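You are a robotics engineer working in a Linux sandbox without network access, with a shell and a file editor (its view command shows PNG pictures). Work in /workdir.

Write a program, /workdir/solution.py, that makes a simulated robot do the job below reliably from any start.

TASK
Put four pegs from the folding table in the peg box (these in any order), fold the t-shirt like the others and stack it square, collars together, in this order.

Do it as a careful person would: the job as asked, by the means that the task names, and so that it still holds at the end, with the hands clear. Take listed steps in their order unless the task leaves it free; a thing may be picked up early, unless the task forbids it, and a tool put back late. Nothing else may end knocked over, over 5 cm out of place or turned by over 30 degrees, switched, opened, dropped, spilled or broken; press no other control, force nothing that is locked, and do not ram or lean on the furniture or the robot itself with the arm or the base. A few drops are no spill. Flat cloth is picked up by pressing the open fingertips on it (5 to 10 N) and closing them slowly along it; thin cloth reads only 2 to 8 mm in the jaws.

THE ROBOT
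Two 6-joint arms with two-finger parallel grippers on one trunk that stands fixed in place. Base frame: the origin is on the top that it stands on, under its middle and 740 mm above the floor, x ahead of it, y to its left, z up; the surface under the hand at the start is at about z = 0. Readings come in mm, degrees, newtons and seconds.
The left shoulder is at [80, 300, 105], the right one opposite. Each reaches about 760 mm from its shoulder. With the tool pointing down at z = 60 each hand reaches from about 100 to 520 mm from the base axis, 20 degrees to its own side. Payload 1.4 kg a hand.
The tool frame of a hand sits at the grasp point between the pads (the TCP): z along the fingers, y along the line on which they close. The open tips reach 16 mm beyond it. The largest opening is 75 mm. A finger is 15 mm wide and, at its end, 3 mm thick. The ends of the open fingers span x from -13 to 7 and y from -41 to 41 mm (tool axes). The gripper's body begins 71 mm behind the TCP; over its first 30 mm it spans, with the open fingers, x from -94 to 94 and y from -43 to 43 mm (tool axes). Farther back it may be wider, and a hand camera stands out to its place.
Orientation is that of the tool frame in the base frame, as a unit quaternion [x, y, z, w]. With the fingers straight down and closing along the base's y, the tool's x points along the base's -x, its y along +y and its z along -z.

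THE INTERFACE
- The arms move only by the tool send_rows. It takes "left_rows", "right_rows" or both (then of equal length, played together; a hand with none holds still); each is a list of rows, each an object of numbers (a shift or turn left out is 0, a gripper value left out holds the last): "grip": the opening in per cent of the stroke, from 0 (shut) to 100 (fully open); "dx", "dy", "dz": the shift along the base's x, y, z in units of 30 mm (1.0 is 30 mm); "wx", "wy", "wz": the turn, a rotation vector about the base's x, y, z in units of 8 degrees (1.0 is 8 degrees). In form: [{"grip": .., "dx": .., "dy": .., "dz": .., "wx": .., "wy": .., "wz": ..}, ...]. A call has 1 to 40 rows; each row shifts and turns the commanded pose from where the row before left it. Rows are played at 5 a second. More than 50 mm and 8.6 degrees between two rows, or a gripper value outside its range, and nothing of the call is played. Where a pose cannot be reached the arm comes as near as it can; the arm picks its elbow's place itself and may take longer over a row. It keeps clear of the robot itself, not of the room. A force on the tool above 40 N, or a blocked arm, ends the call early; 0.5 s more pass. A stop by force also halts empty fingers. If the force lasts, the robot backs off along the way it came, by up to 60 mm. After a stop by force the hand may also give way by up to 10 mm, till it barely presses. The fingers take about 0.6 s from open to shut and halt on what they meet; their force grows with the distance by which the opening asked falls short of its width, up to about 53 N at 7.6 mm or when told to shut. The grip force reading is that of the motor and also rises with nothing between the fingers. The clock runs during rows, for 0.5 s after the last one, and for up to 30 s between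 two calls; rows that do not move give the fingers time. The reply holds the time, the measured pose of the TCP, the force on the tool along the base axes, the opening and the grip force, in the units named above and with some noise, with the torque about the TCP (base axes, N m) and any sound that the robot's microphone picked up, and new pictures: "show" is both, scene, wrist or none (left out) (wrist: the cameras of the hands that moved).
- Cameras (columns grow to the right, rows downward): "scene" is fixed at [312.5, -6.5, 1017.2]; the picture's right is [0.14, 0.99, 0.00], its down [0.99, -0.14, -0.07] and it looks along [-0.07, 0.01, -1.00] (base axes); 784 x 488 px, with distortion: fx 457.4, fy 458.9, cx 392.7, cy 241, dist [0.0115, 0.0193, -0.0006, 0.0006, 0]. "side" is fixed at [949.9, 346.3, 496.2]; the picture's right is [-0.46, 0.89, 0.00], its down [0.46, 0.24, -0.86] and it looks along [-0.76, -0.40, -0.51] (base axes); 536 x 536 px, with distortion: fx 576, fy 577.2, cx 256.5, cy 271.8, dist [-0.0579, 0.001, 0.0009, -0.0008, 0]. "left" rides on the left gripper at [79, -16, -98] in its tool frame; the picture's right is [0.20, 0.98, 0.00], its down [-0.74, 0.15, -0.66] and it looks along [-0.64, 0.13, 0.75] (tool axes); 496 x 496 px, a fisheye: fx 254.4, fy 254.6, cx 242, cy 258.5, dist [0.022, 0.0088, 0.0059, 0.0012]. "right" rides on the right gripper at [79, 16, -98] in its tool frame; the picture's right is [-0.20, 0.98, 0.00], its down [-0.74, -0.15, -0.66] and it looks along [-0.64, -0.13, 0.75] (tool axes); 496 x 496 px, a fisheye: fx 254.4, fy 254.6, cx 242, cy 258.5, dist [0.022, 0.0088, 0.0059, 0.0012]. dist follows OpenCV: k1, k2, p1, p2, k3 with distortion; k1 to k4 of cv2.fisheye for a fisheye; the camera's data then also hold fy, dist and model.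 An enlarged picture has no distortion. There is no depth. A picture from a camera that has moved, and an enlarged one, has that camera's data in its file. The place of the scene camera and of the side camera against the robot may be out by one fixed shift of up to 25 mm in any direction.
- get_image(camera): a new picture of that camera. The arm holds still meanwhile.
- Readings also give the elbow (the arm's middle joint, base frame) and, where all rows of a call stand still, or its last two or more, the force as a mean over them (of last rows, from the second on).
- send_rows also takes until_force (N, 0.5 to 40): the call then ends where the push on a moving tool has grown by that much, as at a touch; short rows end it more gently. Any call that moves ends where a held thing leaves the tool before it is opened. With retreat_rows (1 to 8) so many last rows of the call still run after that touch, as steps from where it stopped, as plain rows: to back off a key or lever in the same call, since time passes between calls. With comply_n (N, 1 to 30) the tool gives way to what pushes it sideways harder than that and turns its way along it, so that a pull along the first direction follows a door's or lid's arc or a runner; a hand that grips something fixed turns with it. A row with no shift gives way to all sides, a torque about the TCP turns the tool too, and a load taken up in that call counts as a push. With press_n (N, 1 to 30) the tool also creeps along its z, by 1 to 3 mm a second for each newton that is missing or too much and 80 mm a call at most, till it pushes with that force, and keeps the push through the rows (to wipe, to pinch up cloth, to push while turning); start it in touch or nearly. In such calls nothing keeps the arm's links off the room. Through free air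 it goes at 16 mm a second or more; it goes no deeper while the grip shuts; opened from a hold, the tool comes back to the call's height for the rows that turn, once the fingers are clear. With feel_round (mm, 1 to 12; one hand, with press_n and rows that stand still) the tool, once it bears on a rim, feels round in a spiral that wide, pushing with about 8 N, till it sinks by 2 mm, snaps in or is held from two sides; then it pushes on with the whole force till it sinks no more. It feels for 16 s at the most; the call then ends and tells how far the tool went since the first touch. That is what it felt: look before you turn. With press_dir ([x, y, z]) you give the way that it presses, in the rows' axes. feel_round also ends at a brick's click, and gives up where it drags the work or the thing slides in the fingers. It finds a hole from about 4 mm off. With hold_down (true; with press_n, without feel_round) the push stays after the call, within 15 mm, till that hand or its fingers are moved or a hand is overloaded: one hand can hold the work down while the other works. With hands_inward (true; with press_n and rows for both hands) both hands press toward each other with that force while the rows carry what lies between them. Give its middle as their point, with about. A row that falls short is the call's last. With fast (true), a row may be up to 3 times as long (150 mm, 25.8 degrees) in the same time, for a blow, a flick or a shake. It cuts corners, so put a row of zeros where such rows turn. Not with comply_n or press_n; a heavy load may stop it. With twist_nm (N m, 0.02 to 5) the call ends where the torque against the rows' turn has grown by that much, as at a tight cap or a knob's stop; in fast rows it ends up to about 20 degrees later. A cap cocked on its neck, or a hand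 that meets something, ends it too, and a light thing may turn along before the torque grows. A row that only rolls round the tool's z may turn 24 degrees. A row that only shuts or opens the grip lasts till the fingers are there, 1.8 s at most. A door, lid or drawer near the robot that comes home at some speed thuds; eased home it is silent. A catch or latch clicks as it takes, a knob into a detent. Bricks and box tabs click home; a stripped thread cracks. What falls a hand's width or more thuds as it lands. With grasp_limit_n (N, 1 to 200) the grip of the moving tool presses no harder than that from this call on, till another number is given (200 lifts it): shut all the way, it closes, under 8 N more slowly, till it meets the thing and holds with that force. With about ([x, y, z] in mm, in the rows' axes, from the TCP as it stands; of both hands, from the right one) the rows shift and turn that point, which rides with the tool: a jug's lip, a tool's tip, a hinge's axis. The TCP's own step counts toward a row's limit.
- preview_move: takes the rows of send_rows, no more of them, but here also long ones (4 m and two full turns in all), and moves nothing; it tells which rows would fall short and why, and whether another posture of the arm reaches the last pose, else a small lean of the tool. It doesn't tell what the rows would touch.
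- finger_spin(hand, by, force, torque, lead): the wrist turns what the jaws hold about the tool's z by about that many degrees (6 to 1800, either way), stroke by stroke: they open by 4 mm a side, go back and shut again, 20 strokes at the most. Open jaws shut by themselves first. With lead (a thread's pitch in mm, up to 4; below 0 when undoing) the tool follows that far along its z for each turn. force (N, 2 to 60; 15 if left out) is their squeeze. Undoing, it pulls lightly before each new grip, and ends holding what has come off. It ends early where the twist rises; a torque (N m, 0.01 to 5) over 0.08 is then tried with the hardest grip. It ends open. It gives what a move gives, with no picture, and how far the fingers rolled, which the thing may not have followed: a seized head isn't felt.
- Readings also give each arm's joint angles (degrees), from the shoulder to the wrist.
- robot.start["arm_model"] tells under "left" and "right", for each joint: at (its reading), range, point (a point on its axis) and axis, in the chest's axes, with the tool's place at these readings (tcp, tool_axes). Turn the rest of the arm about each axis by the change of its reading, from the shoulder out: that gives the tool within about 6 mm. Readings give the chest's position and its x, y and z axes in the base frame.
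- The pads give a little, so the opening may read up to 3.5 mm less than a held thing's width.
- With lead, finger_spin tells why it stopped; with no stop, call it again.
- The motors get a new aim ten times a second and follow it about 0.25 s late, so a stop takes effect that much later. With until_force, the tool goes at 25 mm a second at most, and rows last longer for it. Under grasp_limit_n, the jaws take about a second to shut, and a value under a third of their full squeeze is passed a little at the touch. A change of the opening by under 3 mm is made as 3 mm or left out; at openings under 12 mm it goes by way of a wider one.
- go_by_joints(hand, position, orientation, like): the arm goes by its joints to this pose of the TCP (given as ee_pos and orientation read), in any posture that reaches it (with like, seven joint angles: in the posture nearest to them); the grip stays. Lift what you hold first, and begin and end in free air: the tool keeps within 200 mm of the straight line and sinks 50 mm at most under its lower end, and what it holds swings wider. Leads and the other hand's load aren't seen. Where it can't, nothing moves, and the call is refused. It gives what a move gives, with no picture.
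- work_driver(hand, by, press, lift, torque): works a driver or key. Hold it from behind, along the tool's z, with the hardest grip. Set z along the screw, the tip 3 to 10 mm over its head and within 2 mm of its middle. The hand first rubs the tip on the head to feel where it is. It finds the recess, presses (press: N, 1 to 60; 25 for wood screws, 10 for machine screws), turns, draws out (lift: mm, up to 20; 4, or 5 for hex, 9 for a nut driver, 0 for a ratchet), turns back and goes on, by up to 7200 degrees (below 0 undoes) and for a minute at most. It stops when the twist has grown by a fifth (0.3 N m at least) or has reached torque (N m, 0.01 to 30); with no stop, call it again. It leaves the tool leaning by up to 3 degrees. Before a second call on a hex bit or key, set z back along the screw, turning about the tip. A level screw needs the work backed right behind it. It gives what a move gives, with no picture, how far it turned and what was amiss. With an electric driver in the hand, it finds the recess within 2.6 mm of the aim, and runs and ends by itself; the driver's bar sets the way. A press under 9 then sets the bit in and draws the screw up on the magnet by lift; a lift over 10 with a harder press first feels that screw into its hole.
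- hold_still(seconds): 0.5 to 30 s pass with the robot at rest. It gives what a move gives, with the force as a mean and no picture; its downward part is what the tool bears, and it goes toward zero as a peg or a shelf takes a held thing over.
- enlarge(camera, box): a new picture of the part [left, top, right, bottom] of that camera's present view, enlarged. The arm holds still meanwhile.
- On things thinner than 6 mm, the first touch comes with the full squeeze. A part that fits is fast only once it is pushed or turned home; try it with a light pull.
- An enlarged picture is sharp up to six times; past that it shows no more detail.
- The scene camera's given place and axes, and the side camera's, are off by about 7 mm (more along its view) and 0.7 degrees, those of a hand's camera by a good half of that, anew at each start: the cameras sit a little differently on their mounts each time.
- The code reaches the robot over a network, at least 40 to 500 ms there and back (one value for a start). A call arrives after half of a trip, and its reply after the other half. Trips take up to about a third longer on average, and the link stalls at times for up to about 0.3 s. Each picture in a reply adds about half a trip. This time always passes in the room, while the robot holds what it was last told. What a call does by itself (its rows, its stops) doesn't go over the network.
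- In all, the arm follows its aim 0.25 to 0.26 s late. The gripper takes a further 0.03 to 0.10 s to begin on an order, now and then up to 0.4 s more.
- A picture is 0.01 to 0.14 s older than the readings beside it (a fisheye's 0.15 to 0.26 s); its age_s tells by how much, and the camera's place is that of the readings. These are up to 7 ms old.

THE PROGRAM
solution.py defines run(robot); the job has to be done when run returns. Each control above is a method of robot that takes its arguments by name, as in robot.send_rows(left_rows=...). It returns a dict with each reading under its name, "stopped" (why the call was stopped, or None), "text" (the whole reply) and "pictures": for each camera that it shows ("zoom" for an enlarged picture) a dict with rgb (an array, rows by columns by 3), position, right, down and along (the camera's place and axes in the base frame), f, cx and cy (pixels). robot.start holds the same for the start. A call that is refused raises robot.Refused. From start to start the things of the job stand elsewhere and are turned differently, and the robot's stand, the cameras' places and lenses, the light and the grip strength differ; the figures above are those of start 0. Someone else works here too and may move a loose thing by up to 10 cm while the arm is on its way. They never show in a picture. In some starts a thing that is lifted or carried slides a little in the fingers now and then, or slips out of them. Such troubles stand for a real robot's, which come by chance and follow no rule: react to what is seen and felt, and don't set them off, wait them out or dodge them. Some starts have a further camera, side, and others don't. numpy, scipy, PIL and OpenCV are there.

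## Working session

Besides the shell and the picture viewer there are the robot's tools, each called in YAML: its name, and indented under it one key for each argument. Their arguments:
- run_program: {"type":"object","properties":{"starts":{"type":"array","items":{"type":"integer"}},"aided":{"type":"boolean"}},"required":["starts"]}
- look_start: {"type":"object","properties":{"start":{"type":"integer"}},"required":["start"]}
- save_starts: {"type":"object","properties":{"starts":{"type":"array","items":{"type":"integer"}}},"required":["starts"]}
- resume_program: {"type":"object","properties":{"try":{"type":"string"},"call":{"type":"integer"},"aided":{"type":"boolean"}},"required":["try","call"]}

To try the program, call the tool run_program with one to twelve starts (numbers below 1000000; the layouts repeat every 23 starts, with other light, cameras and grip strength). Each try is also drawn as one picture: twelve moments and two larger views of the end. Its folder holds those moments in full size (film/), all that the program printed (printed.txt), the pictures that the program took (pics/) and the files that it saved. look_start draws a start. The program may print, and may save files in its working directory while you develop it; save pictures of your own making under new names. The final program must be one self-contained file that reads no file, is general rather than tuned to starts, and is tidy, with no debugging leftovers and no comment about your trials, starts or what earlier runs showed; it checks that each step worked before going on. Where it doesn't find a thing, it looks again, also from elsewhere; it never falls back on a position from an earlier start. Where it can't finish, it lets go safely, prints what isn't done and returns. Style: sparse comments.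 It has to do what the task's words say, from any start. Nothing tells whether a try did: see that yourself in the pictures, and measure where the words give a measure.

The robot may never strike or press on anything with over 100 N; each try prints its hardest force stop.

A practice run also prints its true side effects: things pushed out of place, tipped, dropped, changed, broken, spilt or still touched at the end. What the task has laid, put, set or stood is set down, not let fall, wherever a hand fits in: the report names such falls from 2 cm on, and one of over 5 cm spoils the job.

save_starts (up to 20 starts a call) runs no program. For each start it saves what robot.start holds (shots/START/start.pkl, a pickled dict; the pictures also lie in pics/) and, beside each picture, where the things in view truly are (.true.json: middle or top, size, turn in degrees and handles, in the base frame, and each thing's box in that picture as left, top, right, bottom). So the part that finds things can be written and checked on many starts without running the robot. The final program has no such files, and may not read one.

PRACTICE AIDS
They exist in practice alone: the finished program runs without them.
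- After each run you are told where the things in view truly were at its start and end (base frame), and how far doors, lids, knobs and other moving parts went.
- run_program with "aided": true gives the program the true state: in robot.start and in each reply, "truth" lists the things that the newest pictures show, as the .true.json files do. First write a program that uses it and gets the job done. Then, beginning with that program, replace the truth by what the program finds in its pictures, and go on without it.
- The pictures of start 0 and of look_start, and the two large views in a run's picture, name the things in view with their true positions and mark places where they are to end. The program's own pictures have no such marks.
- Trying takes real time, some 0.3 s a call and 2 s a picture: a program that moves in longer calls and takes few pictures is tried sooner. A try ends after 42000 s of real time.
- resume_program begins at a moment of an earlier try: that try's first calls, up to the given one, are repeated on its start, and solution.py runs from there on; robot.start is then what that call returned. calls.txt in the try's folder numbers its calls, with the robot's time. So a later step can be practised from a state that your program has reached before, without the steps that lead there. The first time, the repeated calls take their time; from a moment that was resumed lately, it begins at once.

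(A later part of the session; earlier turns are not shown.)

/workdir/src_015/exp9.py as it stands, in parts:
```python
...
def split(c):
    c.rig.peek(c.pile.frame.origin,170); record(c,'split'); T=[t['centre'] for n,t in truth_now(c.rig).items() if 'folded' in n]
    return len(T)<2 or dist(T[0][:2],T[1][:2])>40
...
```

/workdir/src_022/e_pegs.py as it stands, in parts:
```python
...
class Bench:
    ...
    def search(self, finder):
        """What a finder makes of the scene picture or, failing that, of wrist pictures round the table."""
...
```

```bash
cd /workdir && cat src/h_fold.py src/j_stack.py
```

```text
class Folder(Cloth):
    """Folds the spread shirt like those on the pile: both sides in, then the collar over onto the hem."""

    def __init__(self, bench):
        super().__init__(bench)
        self.size = np.array(bench.pile[2:]) + (3, 2)
        self.patience = 2

    def expect(self, excess, what):
        """Gives up a fold that is beyond a limit; after a few such, only one that is far beyond it."""
        note('expect', what, excess)  # dev
        if excess > (0 if self.patience > 0 else 15):
            self.patience -= 1
            raise Spoilt(what)

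    def insist(self, step):
        """Repeats a step for as long as its pinch comes up empty and the shirt stays as it was."""
        for _ in range(3):
            with contextlib.suppress(Missed):
                return step()
        raise Spoilt('the cloth could not be pinched')

    def turn_over(self, options, line, insides, thickness, sweep):
        """Carries a flap across a fold line, given as a frame that heads the way the flap goes."""
        def creep(hand, w):
            return (JAW / 2 - 2) * closing_way(w, insides[hand])

        def arc(hand, w):
            s, u = line.of(w[:2] + creep(hand, w))
            path = [waypoint(line(s * math.cos(a) - thickness * a / math.pi, u),
                             w[2] + (14 - 0.62 * s) * math.sin(a) + (thickness + 4) * a / math.pi, w[3], w[4:])
                    for a in np.radians((30, 65, 100, 135, 160, 180))]
            end = self.rig.arms[hand].within(path[-1])
            return path[:-1] + [raised(end, thickness + 4 + tip_drop(end, 26))]

        paths = self.choose(options, arc)
        if paths is None:
            self.miss('the flap is out of reach')
        self.pinch(paths, {h: creep(h, path[1]) for h, path in paths.items()})
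        self.carry({h: path[2:] for h, path in paths.items()}, [130, 190, 190, 190, 150, 90], rest=1)
        note('turned', {h: self.rig.pos(h) - p[-1][:3] for h, p in paths.items()})  # dev
        self.let_go(paths, dict.fromkeys(paths, sweep * line.axes[0]), 20 + sweep)

    def fold_side(self, mask, hem, hand, offsets):
        """Folds a side in along the line that lies so far from the middle at the hem and at the sleeve."""
        side, rim = SIDE[hand], outline(mask)
        s, u = hem.of(rim).T * [[1], [side]]
        sleeve = rim[np.argmax(np.where(s > 240, u - 0.15 * np.abs(s - 345), -999))]
        into, inset = inward(mask, sleeve), 17 + 4 * self.misses
        corner = hem(s[(u > 90) & (u < 125)].min() + 17, side * (np.percentile(u[(s < 110) & (u > 120)], 70) - inset))
        ends = hem([(20, side * offsets[0]), (345, side * offsets[1])])
        line = Frame(ends[0], heading(ends[1] - ends[0]) - 90 * side)
        options = {hand: self.pinches(hand, sleeve + (inset + 2) * into, line.head, 0.6),
                   OTHER[hand]: self.pinches(OTHER[hand], corner, line.head, 0.4)}
        self.turn_over(options, line, {hand: into, OTHER[hand]: way(hem.head - 45 * side)}, 6, 9)

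    def fold_sides(self):
        half = self.size[1] / 2
        offsets = half + np.array([-13.5, -6.0])
        mask, hem = self.spread()

        def first():
            nonlocal mask, hem
            if self.misses:
                mask = self.see()
                hem = register(mask, hem, body_pattern())
            self.fold_side(mask, hem, 'left', offsets)

        self.insist(first)
        pattern = hem.of(outline(mask))[::3]

        def second():
            mask = self.see()
            fit = register(mask, hem, pattern[(pattern[:, 0] > 40) & (pattern[:, 1] < 50)])
            off = edges(mask, fit, (110, 170, 230, 290, 350))[0] - half + 9
            note('left folded', fit, off)  # dev
            self.expect(max(np.abs(off).max() - 20, fit.of(GRID[mask])[:, 1].max() - half - 24), 'the left side is not folded straight')
            self.fold_side(mask, fit, 'right', offsets - 0.6 * np.clip([off[:2].mean(), off[2:].mean()], -14, 14))

        self.insist(second)
        return hem.head

    def end_pinches(self, mask, frame, turn, inset, offset, height=0.0):
        """Pinches for both corners of the far end of a strip or a packet."""
        s, u = frame.of(outline(mask)).T
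        middle, options = np.mean(np.percentile(u[s > s.max() - 130], (3, 97))), {}
        for hand in HANDS:
            across = middle + offset * SIDE[hand]
            end = s[np.abs(u - across - 8 * SIDE[hand]) < 6].max(initial=s.max() - 50)
            options[hand] = self.pinches(hand, frame(end - inset - 4 * self.misses, across), frame.head + turn * SIDE[hand], 1.2, height)
        return options

    def fold_collar(self, head):
        mask = self.see()
        centre, yaw, long, _ = measure_packet(mask)
        head += wrap(yaw - head, 180)
        strip = Frame(centre + long / 2 * way(head), head)
        left, right = edges(mask, strip, (-320, -260, -200, -140, -80))
        note('strip', strip, long, left, right)  # dev
        self.expect(max(np.abs(left - right - self.size[1] + 7)[2:].max() - 22, np.ptp(strip.of(GRID[mask])[:, 1]) - self.size[1] - 32,
                        abs(long - SHIRT_LENGTH - 8) - 40), 'the sides are not folded straight')
        line = Frame(strip(-self.size[0] - 12, 0), head + 180)
        self.turn_over(self.end_pinches(mask, strip, 45, 14, 72), line, {h: way(head - 135 * SIDE[h]) for h in HANDS}, 12, 25)
        return head

    def untidiness(self, packet):
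        return max(np.abs(packet.size - self.size).max() - 20, packet.bulge - 15, 100 * (0.88 - packet.fill))

    def fold(self):
        """Returns the folded shirt's mask and the heading of its fold."""
        head = self.fold_sides()
        head = self.insist(lambda: self.fold_collar(head))
        mask = self.see(8.0)
        self.expect(self.untidiness(Packet(mask, head)) - 10, 'the collar is not folded over straight')
        return mask, head


class Stacker(Folder):
    """Brings the folded shirt onto the pile."""

    def __init__(self, bench):
        super().__init__(bench)
        self.pile = Pile(bench)

    def clear_space(self):
        """Pushes the pile aside where it leaves too little room to spread the shirt."""
        pile = self.pile
        pile.locate()
        pile.home = pile.rest = pile.frame
        options = []
        for shift in (0, 50, 75, 100, 125):
            centre = pile.home.origin + (0, math.copysign(shift, pile.home.origin[1]))
            if shift == 0 or pile.room(np.array(complex(*centre)), np.array(pile.home.head)) > 12:
                options.append((self.choose_frame((centre, *self.bench.pile[1:]))[0] + 120 * (shift > 0) + shift, shift, centre))
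        _, shift, centre = min(options)
        if shift:
            pile.rest = Frame(centre, pile.home.head)
            pile.note_cloth(grown(self.see(20.0), 4))
            pile.slide_to(pile.rest)
            pile.rest = pile.frame
        self.frame = self.laid = self.choose_frame(self.bench.pile)[1]

    def set_down(self, hand):
        """With the pile in the working space, the shirt is left as a heap next to the trunk."""
        if self.pile.lies_at(self.pile.rest):
            return super().set_down(hand)
        here = self.rig.aim[hand]
        self.rig.move({hand: [raised(here, max(here[2], 130)), self.over(hand, (here[:2] + self.frame(100, 0)) / 2, 450),
                              self.over(hand, self.frame(100, 0), 520), self.over(hand, self.frame(100, 0), 70)]}, 260)
        self.let_go([hand])

    def station(self, hand, w, source, frame, z):
        """The waypoint that has a hand's fingertips, which pinched at w, at a height when the packet has moved from source to frame."""
        arm = self.rig.arms[hand]
        fit = arm.within(raised(moved(w, (source.origin, source.head), (frame.origin, frame.head)), z + 8))
        return arm.within(raised(fit - np.r_[10 * attitude(fit)[:2, 2], 0, 0, 0, 0], z + tip_drop(fit, 4)))

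    def transfer(self, mask, packet, base):
        """Draws the packet by its fold up a ramp, so that it hardly drags on the pile, and lays it down about its collar end."""
        pile, long = self.pile, np.clip(packet.size[0], 212, 240)
        source = Frame(packet.frame(packet.size[0] / 2, 0), packet.frame.head)
        goal = Frame(pile.frame(long / 2 + 9, 0), pile.frame.head)
        start, aside = goal.of(source.origin)
        ramp = [(radius * way(slope) + (-long, PILE_TOP + 8)) for radius, slope in (
            (43, 120), (100, 58), (long - 38, 42), (long - 32, 26), (long - 20, 12), (long, 0.5))]
        ramp = [(start - 0.2 * base, base + 38)] + [point for point in ramp[:2] if point[0] > start] + ramp[2:]
        shares = np.r_[np.interp([s for s, _ in ramp[:-4]], (start, max(ramp[-4][0] - 25, start + 1)), (1, 0)), 0, 0, 0, 0]
        stations = [(Frame(goal(s, share * aside), goal.head + share * (source.head - goal.head)), z) for (s, z), share in zip(ramp, shares)]

        def creep(w):
            return 14 * closing_way(w, -source.axes[0])

        def course(hand, w):
            held = w + np.r_[creep(w) + 15 * attitude(w)[:2, 2], 0, 0, 0, 0]
            return [self.station(hand, held, source, *station) for station in stations]

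        paths = self.choose(self.end_pinches(mask, packet.frame, 0, 16, 70, base), course)
        if paths is None:
            self.miss('the pile is out of reach')
        self.pinch(paths, {h: creep(path[1]) for h, path in paths.items()})
        self.carry({h: path[2:] for h, path in paths.items()}, [130] + [180] * (len(stations) - 2) + [130], rest=1)
        note('laid', {h: self.rig.pos(h) - p[-1][:3] for h, p in paths.items()})  # dev
        self.let_go(paths, dict.fromkeys(paths, 9 * goal.axes[0]))

    def misfit(self, packet):
        """How far the packet's edges lie from the pile's, at the worst corner."""
        corners = self.pile.frame.of(rectangle(packet.frame.origin, packet.frame.head, *packet.size))
        return np.abs(corners - rectangle(np.zeros(2), 0, self.pile.length, self.pile.width)).max()

    def see_stacked(self):
        """The shirt's mask and rectangle on the pile, whose place is corrected where it shows beyond the fold."""
        mask = self.see(PILE_TOP + 6)
        packet = Packet(mask, self.pile.frame.head)
        self.pile.follow(mask)
        note('on pile', self.pile.frame, self.pile.frame.of(packet.frame.origin), packet.frame.head - self.pile.frame.head, self.untidiness(packet), self.misfit(packet))  # dev
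        record(self, 'on pile', self.pile.frame.origin)  # dev
        return mask, packet

    def lay_on_pile(self, head):
        pile = self.pile

        def fetch():
            mask = self.see(8.0)
            self.transfer(mask, Packet(mask, head), 0.0)

        self.insist(fetch)
        for attempt in range(3):
            mask, packet = self.see_stacked()
            short = pile.length / 2 - pile.frame.of(packet.frame(packet.size[0] / 2, 0))[0]
            if attempt == 2 or short + max(packet.size[0] - pile.length, 0) / 2 < 19:
                break
            with contextlib.suppress(Missed):
                self.transfer(mask, packet, PILE_TOP)
        self.expect(max(self.untidiness(packet), self.misfit(packet) - 20) - 6, 'the t-shirt does not lie square on the pile')
        pile.load()

    def make_room(self):
        """Takes a spoilt shirt off the pile and pushes the pile away, so that the shirt can be spread again."""
        pile = self.pile
        for _ in range(4):
            mask = self.see(20.0)
            lying_on = grown(mask, -14) & filled(rectangle(pile.frame.origin, pile.frame.head, pile.length, pile.width))
            if lying_on.sum() < 20:
                break
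            spot = min(GRID[lying_on], key=lambda p: dist(p, pile.frame.origin))
            for hand in sorted(HANDS, key=lambda h: self.rig.arms[h].span(spot)):
                paths = self.choose({hand: self.pinches(hand, spot, pile.frame.head, 0.1)})
                if paths:
                    with contextlib.suppress(Spoilt):
                        self.pinch(paths)
                        self.set_down(hand)
                    break
        pile.note_cloth(grown(mask, 4))
        pile.locate()
        pile.slide_to(pile.rest)
        pile.rest = pile.frame

    def stack(self):
        pile = self.pile
        self.clear_space()
        for _ in range(7):
            try:
                mask, head = self.fold()
                pile.note_cloth(grown(mask, 4))
                pile.locate()
                if pile.slide(functools.partial(pile.out_of_line, Packet(mask, head).frame)) > 50:
                    raise Failed('the pile could not be brought within reach')
                return self.lay_on_pile(head)
            except (Spoilt, *MISREADINGS):
                note('SPOILT', repr(__import__('sys').exc_info()[1]))  # dev
                if not pile.lies_at(pile.rest):
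                    self.make_room()
        raise Failed('the t-shirt could not be folded and stacked neatly')

    def inspect(self):
        _, packet = self.see_stacked()
        if max(self.untidiness(packet), self.misfit(packet) - 20) > 8:
            raise Failed('the t-shirt does not lie square on the pile')
```

```bash
cd /workdir && cat src/i_pile.py
```

```text
def spin(deg):
    return np.exp(1j * np.radians(deg))


def level(z):
    """Complex numbers as points of the table."""
    return np.stack([np.real(z), np.imag(z)], -1)


def fingertip(arm, p, yaw, lean):
    """The waypoint that has the shut fingertips skim the table at p; a far-reaching arm is soft and has to bear down."""
    w = waypoint(p, 0, yaw, lean)
    w[:3] = at(p - 14 * attitude(w)[:2, 2], np.interp(arm.span(p), (300, 480, 660), (4, 0, -15)) + tip_drop(w, 0))
    return w


class Pile:
    """The pile of folded shirts, which a fingertip pushes into reach of both hands and back. Its frame heads for the fold."""

    def __init__(self, bench):
        self.bench, self.rig = bench, bench.rig
        centre, collar, self.length, self.width = bench.pile
        self.home = self.rest = self.frame = Frame(centre, wrap(collar + 180))
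        self.top, self.bias = PILE_TOP, np.zeros(3)
        self.note_cloth(np.zeros(GRID.shape[:2], bool))
        self.sides, self.slants, self.turns, self.lengths, backs, asides = np.array(list(self.strokes())).T
        self.contacts = spin(self.sides) * (1j * asides - backs) - 9 * (self.sides % 180 > 0)

    def strokes(self):
        """Pushes on a side that move the pile along an arc: the slanted force's lever sets the bend."""
        for side, slant, bend, length in itertools.product((0, 90, 180, 270), (0, -9, 9), (0, -0.15, 0.15, -0.3, 0.3), (25, 55, 95, 145)):
            back = (self.width if side % 180 else self.length) / 2 - 1
            aside = -(math.radians(bend) * 72 ** 2 + back * way(slant)[1]) / way(slant)[0]
            if abs(aside) < 62 and abs(bend) * length < 30:
                yield side, slant, bend * length, length, back, aside

    def note_cloth(self, mask):
        self.cloth, self.free = mask, depth_in(self.bench.table & ~mask)
        self.space = depth_in((self.bench.table | np.roll(self.bench.table, 22, 0)) & ~mask)

    def mask(self, view):
        table = self.bench.table
        if self.top > PILE_TOP:
            return shirt_mask(view, table, PILE_TOP + 4)
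        mask = pile_mask(view, table)[0]
        if mask.sum() * CELL ** 2 > 1.15 * self.length * self.width:
            mask = largest(mask & (sample(table, view.place[:2] + (GRID - view.place[:2]) / (1 - PILE_TOP / view.place[2])) > 0.5))
        return mask

    def locate(self, before=None):
        """Measures where the pile lies, given where it is expected and where it was."""
        loaded, known = self.top > PILE_TOP, [self.frame, before or self.frame]
        spots = [known[0].origin, known[1].origin, self.home.origin]
        view = self.bench.look()
        for radius in (150, 200, 170, 220, 170, 220, 0):
            mask = self.mask(view) if view else None
            if view and mask.sum() > 6000 and (grown(mask, 6) & ~view.plan(PILE_TOP)[1]).sum() < 60:
                centre, yaw, length, width = measure_packet(mask)
                note('pile at', centre, yaw, length, width, self.frame)  # dev
                if dist((length, width), (self.length, self.width)) < (60 if loaded else 18):
                    guess = min(known, key=lambda frame: dist(frame.origin, centre)).head
                    head = guess + wrap(yaw - guess, 90 if loaded else 180) - self.bias[2]
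                    self.frame = Frame(Frame(centre, head)(-self.bias[:2]), head)
                    self.bench.pile = self.frame.origin, head + 180, self.length, self.width
                    return
            if radius:
                spots = [GRID[mask].mean(0)] + spots if view and mask.sum() > 2500 else spots
                view = self.rig.peek(spots[0], radius)
                spots = spots[1:] + spots[:1]
        raise Failed('the pile was lost from sight')

    def showing(self, view, cover):
        """How far the pile reaches beyond its supposed place, if it shows past the fold of the shirt that covers it."""
        bright, _, blue, _ = tints(view, PILE_TOP)
        stations = np.arange(-150.0, 150.0)

        def profile(image, middle=0, half=40):
            band = np.dstack(np.meshgrid(stations + self.length / 2, np.linspace(middle - half, middle + half, 11)))
            return np.median(sample(image.astype(np.float32), self.frame(band)), 0)

        beyond = stations > stations[profile(cover) > 0.5].max(initial=-150)
        beside = max(0, *(np.median(profile(bright - blue, side * 135, 15)[beyond][:14]) for side in (1, -1)))
        yellow = profile(bright - blue)[beyond] - beside
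        peak = yellow[:14].argmax()
        ended = yellow[peak:] < yellow[peak] / 2
        return stations[beyond][peak + ended.argmax()] if yellow[peak] > 0.2 and ended.any() else None

    def follow(self, cover):
        """Notes how far the pile has been drawn along by the shirt laid on it."""
        ahead, view = self.frame(self.length / 2 + 30, 0), self.bench.look()
        if not view.plan(PILE_TOP)[1][filled(rectangle(ahead, self.frame.head, 80, 240))].all():
            view = self.rig.peek(ahead, 140) or view
        shift = self.showing(view, cover)
        note('showing', shift)  # dev
        if shift is not None:
            self.frame = Frame(self.frame(shift, 0), self.frame.head)
            self.bench.pile = self.frame.origin, self.frame.head + 180, self.length, self.width

    def load(self):
        """Notes how the outline has changed with the shirt on top."""
        frame, self.top = self.frame, PILE_TOP + 22
        self.note_cloth(np.zeros_like(self.cloth))
        self.locate()
        self.frame, self.bias = frame, np.r_[frame.of(self.frame.origin), self.frame.head - frame.head]

    def room(self, centre, head):
        """How far the pile stays off the table's edge and the cloth, at poses with complex centres."""
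        ring = along(rectangle(np.zeros(2), 0, self.length, self.width)[[0, 1, 2, 3, 0]], 55) @ (1, 1j)
        return sample(self.space, level(centre[..., None] + spin(head)[..., None] * ring)).min(-1)

    def pushed(self, centre, head, share=1.0):
        """The poses to which a share of each stroke leads."""
        turns = share * self.turns
        return centre + share * self.lengths * spin(head + self.sides + self.slants + turns / 2), head + turns

    def strain(self, centre, head):
        """How far each stroke's contact lies beyond what each arm reaches with ease."""
        tip, ahead = centre + spin(head) * self.contacts, spin(head + self.sides)
        reaches = (735, 720, 690, 660, 620, 580, 470, 380) if self.top == PILE_TOP else (735, 715, 680, 635, 570, 490, 420, 360)
        strains = []
        for arm in self.rig.arms.values():
            out = tip - complex(*arm.base)
            reach = np.interp(np.abs(np.angle(ahead / out, deg=True)), (60, 75, 90, 105, 120, 135, 150, 180), reaches)
            strains.append(np.max([np.abs(out) - reach, 200 - np.abs(out), 230 - np.abs(tip), -5 * (62 + arm.side * np.angle(out, deg=True)),
                                   2 * (70 - arm.off_fence(level(tip - 60 * ahead)))], 0))
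        return np.array(strains)

    def plan(self, excesses):
        """The strokes that begin the best series of pushes to a pose where no excess is left, the best first."""
        centre, head, spent = np.array([[complex(*self.frame.origin)]]), np.array([[self.frame.head]]), np.zeros((1, 1))
        first = np.arange(len(self.sides))[None]
        ratings = np.full(first.size, np.inf)

        def lack(*pose):
            return 1.5 * np.maximum(np.array(excesses(*pose)) + 14, 0).sum(0)

        idle = lack(centre, head).item()
        for _ in range(6):
            end = self.pushed(centre, head)
            strain = np.maximum(self.strain(centre, head), self.strain(*end)).min(0)
            landing = sample(self.free, level(centre + spin(head) * (self.contacts - 36 * spin(self.sides))))
            spent = spent + 10 + 0.02 * self.lengths + 0.08 * (np.abs(self.turns) + np.abs(self.slants)) + np.interp(strain, (-30, 0, 30, 300), (0, 4, 60, 9000))
            spent = spent + 3 * np.maximum(10 - np.minimum(self.room(*end), self.room(*self.pushed(centre, head, 0.5))), 0) + np.maximum(15 - landing, 0)
            spent = spent + 0.0015 * self.lengths ** 2 * (end[0].real > 640)
            total = (spent + lack(*end)).ravel()
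            first = np.broadcast_to(first, spent.shape).ravel()
            np.minimum.at(ratings, first, total)
            order = np.argsort(total)[:6000]
            cells = np.c_[level(end[0].ravel()[order]) // 22, end[1].ravel()[order] // 9]
            kept = order[np.sort(np.unique(cells, axis=0, return_index=True)[1])[:150]]
            centre, head, spent, first = (values.ravel()[kept, None] for values in (*end, spent, first))
        note('plan', np.sort(ratings)[:3])  # dev
        return [stroke for stroke in np.argsort(ratings)[:25] if ratings[stroke] < idle + 8]

    def clearance(self, hand, w, frame):
        """How far the gripper stays off the table, the cloth on it and the pile."""
        points = self.rig.arms[hand].shell(raised(w, tip_drop(w, 0)))
        beside = (np.abs(frame.of(points[:, :2])) - (self.length / 2 - 6, self.width / 2 - 6)).max(1)
        return min((points[:, 2] - 2 - 20 * sample(self.cloth, points)).min(), np.maximum(beside, points[:, 2] - self.top - 3).min())

    def pushers(self, hand, contacts, frames):
        """(cost, hand, path) of the ways to lead the fingertips through contacts, which head the way of the push."""
        arm = self.rig.arms[hand]
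        for ahead, roll in itertools.product((8, 22, 35), range(-120, 121, 30)):
            path = []
            for contact in contacts:
                az = arm.radial(contact.origin)
                ways = (fingertip(arm, contact.origin, az + roll, ahead * contact.axes[0] + extra * way(az)) for extra in sorted(range(-30, 70, 5), key=abs))
                path += itertools.islice((w for w in ways if arm.margin(w) > 3.5), 1)
            room = min(self.clearance(hand, *pair) for pair in zip(path, frames)) if len(path) == len(contacts) else -99
            if room > -2:
                lean = max(math.hypot(*w[4:]) for w in path)
                yield 0.5 * lean + 14 * (ahead < 20) - 3 * min(room, 10) + 0.02 * abs(roll) + 3 * max(0, 8 - arm.room(arm.sweep(path))), hand, path

    def land(self, hand, w):
        """Brings the fingertips down to the table, where they meet only the bottom shirt; returns whether they got there."""
        rig = self.rig
        rig.move({hand: [raised(w, 50), w]}, speed=[170, 80], rest=1)
        for _ in range(3):
            height = rig.pos(hand)[2] - tip_drop(w, 0)
            note('floor', height)  # dev
            if height < 6:
                break
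            rig.move({hand: rig.here(hand, rig.aim[hand][2] - min(height - 2, 8))}, speed=40, rest=1)
        return height < 10

    def push(self, stroke):
        """Makes a stroke with a fingertip on the bottom shirt; returns whether an arm can."""
        rig, start = self.rig, (complex(*self.frame.origin), self.frame.head)
        shares, gaps = np.array([(0, 0, 0.33, 0.67, 1, 1), (36, 10, 0, 0, 0, 20)])
        slips = 0.012 * self.slants[stroke] * self.lengths[stroke] * shares
        frames = [Frame(level(centres[stroke]), heads[stroke]) for centres, heads in (self.pushed(*start, share) for share in shares)]
        contacts = [Frame(f(level(self.contacts[stroke] + offset * spin(self.sides[stroke]))), f.head + self.sides[stroke])
                    for f, offset in zip(frames, 1j * slips - gaps)]
        able = [hand for hand, strain in zip(HANDS, self.strain(*start)[:, stroke]) if strain < 40]
        for _, hand, path in sorted((o for h in able for o in self.pushers(h, contacts, frames)), key=lambda o: o[0])[:6:2]:
            if rig.can_follow({hand: [raised(path[0], 110)] + path}):
                note('push', hand, self.sides[stroke], self.slants[stroke], self.turns[stroke], self.lengths[stroke], self.frame, frames[-1], path[1], path[-2])  # dev
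                rig.park([OTHER[hand]])
                rig.travel({hand: raised(path[0], 110)}, opening=0)
                if self.land(hand, path[0]) and (
                        rig.move({hand: path[1:-1]}, speed=[70, 100, 100, 100], rest=1)
                        or rig.move({hand: [rig.here(hand, rig.pos(hand)[2] + 5), raised(path[-2], path[-2][2] + 7)]}, speed=70, rest=1)):
                    self.frame = frames[-1]
                note('pushed', rig.pos(hand) - rig.aim[hand][:3], rig.pos(hand)[2] - tip_drop(path[-2], 0))  # dev
                back = rig.here(hand, shift=path[-1][:2] - path[-2][:2])
                rig.move({hand: [raised(back, back[2] + 15), raised(back, 150)]}, speed=[100, 230])
                return True
        return False

    def slide(self, excesses):
        """Pushes the pile till none of the excesses of its pose is above zero. Returns the largest that is left."""
        for pushes in itertools.count():
            before = self.frame
            left = np.max(excesses(np.array([complex(*before.origin)]), np.array([before.head])))
            note('left', left)  # dev
            if left < 2.5 * max(0, pushes - 3) or pushes == 12 or not any(map(self.push, self.plan(excesses))):
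                return left
            self.locate(before)

    def slide_to(self, goal):
        return self.slide(lambda centre, head: [np.abs(centre - complex(*goal.origin)) - 20, 2 * (np.abs(head - goal.head) - 11)])

    def lies_at(self, goal):
        return dist(self.frame.origin, goal.origin) < 40 and abs(self.frame.head - goal.head) < 22

    def go_home(self):
        if self.frame is not self.home:
            self.locate()
            self.slide_to(self.home)
        if not self.lies_at(self.home):
            raise Failed('the pile is not back in its place')

    def out_of_line(self, packet, centre, head):
        """By how much a pose of the pile keeps both hands from drawing a packet, given by its frame, straight onto it."""
        bearing = np.angle(centre - complex(*packet.origin), deg=True)
        excesses = [17 - self.room(centre, head), 4 * (np.abs(bearing - packet.head) - 11), 4 * (np.abs(bearing - head) - 11)]
        folds = [centre + spin(head) * complex(self.length / 2 - 15, 70 * SIDE[hand]) - complex(*arm.base) for hand, arm in self.rig.arms.items()]
        return excesses + [np.abs(fold) - 620 for fold in folds]
```

```bash
cd /workdir && ls runs; ls runs/021* | head -20; for r in runs/0{15,16,17,18,19,20,21}*; do for d in $r/*/; do [ -f $d/log.txt ] && awk -v n=$d '/^stage/{st=$2; pr=$3} /^hem/{ if (st!="hem") print n, st, pr, $0}' $d/log.txt; done; done | awk '{print}' | sed 's/runs\///' | awk '$2=="diagonal"' | sed 's/[][,]/ /g' | awk '{printf "%s %s %s score=%s head=%s w=%s\n",$1,$2,$3,$5,$8,$9}' | sort -t= -k2 -n | head -50
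```

```text
003_start0
004_start0
004_start11
004_start13
004_start2
004_start20
004_start4
004_start6
004_start9
005_start0
005_start11
005_start13
005_start14
005_start16
005_start2
005_start21
005_start3
005_start5
005_start6
005_start7
005_start9
006_start0
006_start1
006_start2
006_start3
006_start4
006_start5
006_start6
006_start7
007_start0
007_start1
007_start10
007_start13
007_start16
007_start19
007_start21
007_start22
007_start3
007_start4
007_start5
007_start8
008_start1
008_start10
008_start13
008_start15
008_start19
008_start2
008_start21
008_start22
008_start4
008_start5
008_start7
008_start8
009_start0
009_start1
009_start11
009_start12
009_start18
009_start19
009_start2
009_start20
009_start4
009_start5
009_start7
009_start8
010_start0
010_start1
010_start11
010_start12
010_start18
010_start19
010_start2
010_start20
010_start4
010_start5
010_start7
010_start8
011_start10
011_start11
011_start19
011_start22
011_start27
011_start31
011_start33
011_start34
011_start4
011_start42
011_start45
011_start8
012_start10
012_start11
012_start19
012_start22
012_start27
012_start31
012_start33
012_start34
012_start4
012_start42
012_start45
012_start8
013_start10
013_start11
013_start19
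013_start22
013_start31
013_start34
013_start4
013_start42
013_start45
013_start8
014_start10
014_start11
014_start19
014_start22
014_start31
014_start34
014_start4
014_start42
014_start45
014_start8
015_start10
015_start11
015_start19
015_start22
015_start31
015_start34
015_start4
015_start42
015_start45
015_start8
016_start0
016_start10
016_start11
016_start13
016_start18
016_start19
016_start2
016_start20
016_start22
016_start4
016_start7
016_start8
017_start46
017_start48
017_start49
017_start50
017_start52
017_start53
017_start54
017_start59
017_start64
017_start65
017_start67
017_start68
018_start69
018_start70
018_start71
018_start72
018_start73
018_start75
018_start76
018_start77
018_start82
018_start87
018_start88
018_start90
019_start100
019_start105
019_start106
019_start110
019_start112
019_start113
019_start92
019_start93
019_start95
019_start96
019_start98
019_start99
020_start73
021_start117
021_start120
021_start124
021_start125
021_start126
021_start127
021_start130
021_start131
021_start132
021_start134
021_start135
021_start137
runs/021_start117:
calls.txt
film
film.png
log.pkl
log.txt
pics
printed.txt
solution.py

runs/021_start120:
calls.txt
film
film.png
log.pkl
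log.txt
pics
printed.txt
solution.py
```

```bash
cd /workdir && grep -h -A1 '^stage' runs/021_start120/log.txt | head -30; grep -n '^hem\|^stage' runs/021_start120/log.txt | cut -c1-120 | head -60
```

```text
stage heap False
  #158 t=308.9 +13s send_rows 15 l[501, 235, 232] w0.0 F[-2, 1, -2]
--
stage line False
place [[252.0, 0.0], 0] 60.0
--
stage diagonal False
hem [25.53, [398.0, 125.0], -101.1, 322.02]
--
stage sleeves False
hem [3.4, [551.0, -17.0], -183.32, 310.52]
--
stage hem False
open [7.4, -18.8, -1.3] [117.2, 1.3] -0.67
--
stage rough False
try 2.4 [2.4]
--
stage line False
place [[252.0, 0.0], 0] 60.0
--
stage diagonal False
hem [7.83, [543.0, 24.0], -175.11, 305.11]
--
stage sleeves False
hem [22.77, [426.0, 59.0], -152.95, 316.64]
--
stage line False
place [[252.0, 0.0], 0] 60.0
--
267:stage heap False
287:stage line False
306:stage diagonal False
307:hem [25.53, [398.0, 125.0], -101.1, 322.02]
328:stage sleeves False
329:hem [3.4, [551.0, -17.0], -183.32, 310.52]
349:stage hem False
406:stage rough False
422:stage line False
441:stage diagonal False
442:hem [7.83, [543.0, 24.0], -175.11, 305.11]
463:stage sleeves False
464:hem [22.77, [426.0, 59.0], -152.95, 316.64]
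480:stage line False
499:stage diagonal False
500:hem [3.46, [557.0, -13.0], -180.36, 314.01]
531:stage rough False
547:stage line False
```

```bash
cd /workdir && cat > tmp/hemstat.py <<'E'
import glob,re,ast
rows=[]
for f in sorted(glob.glob('runs/0*/log.txt')):
    if int(f[5:8])<8: continue
    L=[l.rstrip() for l in open(f) if l.startswith(('stage','hem ','open ','spoilt','  # shirt'))]
    for i,l in enumerate(L):
        if l.startswith('stage') and l.split()[1] in('diagonal','sleeves'):
            h=next((x for x in L[i+1:i+3] if x.startswith('hem ')),None)
            t=next((x for x in L[:i][::-1] if x.startswith('  # shirt')),None)
            if not h or 'None' in h: continue
            v=ast.literal_eval(h[4:])
            err=None
            if t:
                c=ast.literal_eval(re.search(r'\[\[.*?\]\]',t).group(0))
                import numpy as np
                c=np.array(c)[:2,:2]; o=np.array(v[1]); a=np.radians(v[2]+90); d=np.array([np.cos(a),np.sin(a)])*v[3]/2
                e=np.array([o+d,o-d]); err=min(np.linalg.norm(e-c,axis=1).max(),np.linalg.norm(e[::-1]-c,axis=1).max())
            rows.append((l.split()[1],v[0],round(v[2]),round(v[3]),None if err is None else round(err),f[5:-8]))
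for st in('diagonal','sleeves'):
    print(st)
    print(' | '.join(f'{r[1]:.1f} h{r[2]} w{r[3]} e{r[4]}' for r in sorted(rows,key=lambda r:r[1]) if r[0]==st and 3.5<r[1]<16))
E
python3 tmp/hemstat.py
```

```text
diagonal
3.6 h-181 w316 e5 | 3.6 h-181 w306 e6 | 3.7 h-161 w318 e3 | 3.7 h-178 w318 e3 | 3.8 h-181 w314 e7 | 4.3 h-183 w307 e6 | 4.7 h-176 w307 e4 | 4.7 h-189 w309 e4 | 4.9 h-175 w311 e1 | 5.1 h-180 w316 e5 | 7.8 h-175 w305 e4 | 8.2 h-178 w310 e6 | 11.9 h-134 w303 e24 | 13.2 h-254 w247 e57 | 14.4 h-257 w304 e317 | 15.0 h-260 w309 e149 | 15.2 h-107 w306 e242
sleeves
3.5 h-192 w311 e6 | 3.5 h-180 w314 e4 | 3.6 h-188 w313 e4 | 3.6 h-193 w320 e2 | 3.8 h-182 w314 e3 | 3.8 h-189 w316 e2 | 3.9 h-177 w312 e6 | 3.9 h-177 w308 e4 | 4.0 h-184 w309 e4 | 4.0 h-165 w310 e4 | 4.0 h-183 w318 e4 | 4.0 h-176 w313 e5 | 4.0 h-180 w308 e2 | 4.0 h-185 w313 e5 | 4.1 h-181 w314 e9 | 4.1 h-188 w317 e3 | 4.1 h-173 w312 e6 | 4.1 h-183 w316 e4 | 4.1 h-179 w310 e8 | 4.2 h-179 w322 e5 | 4.3 h-179 w310 e7 | 4.3 h-169 w318 e5 | 4.4 h-182 w308 e5 | 4.4 h-185 w313 e5 | 4.5 h-181 w308 e11 | 4.5 h-189 w309 e6 | 4.8 h-185 w309 e7 | 5.1 h-155 w308 e7 | 5.3 h-192 w311 e3 | 5.3 h-178 w304 e4 | 5.4 h-175 w311 e9 | 6.2 h-182 w300 e6 | 7.2 h-84 w311 e12 | 7.5 h-92 w304 e4 | 11.7 h-199 w319 e29 | 14.5 h-190 w317 e22
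```

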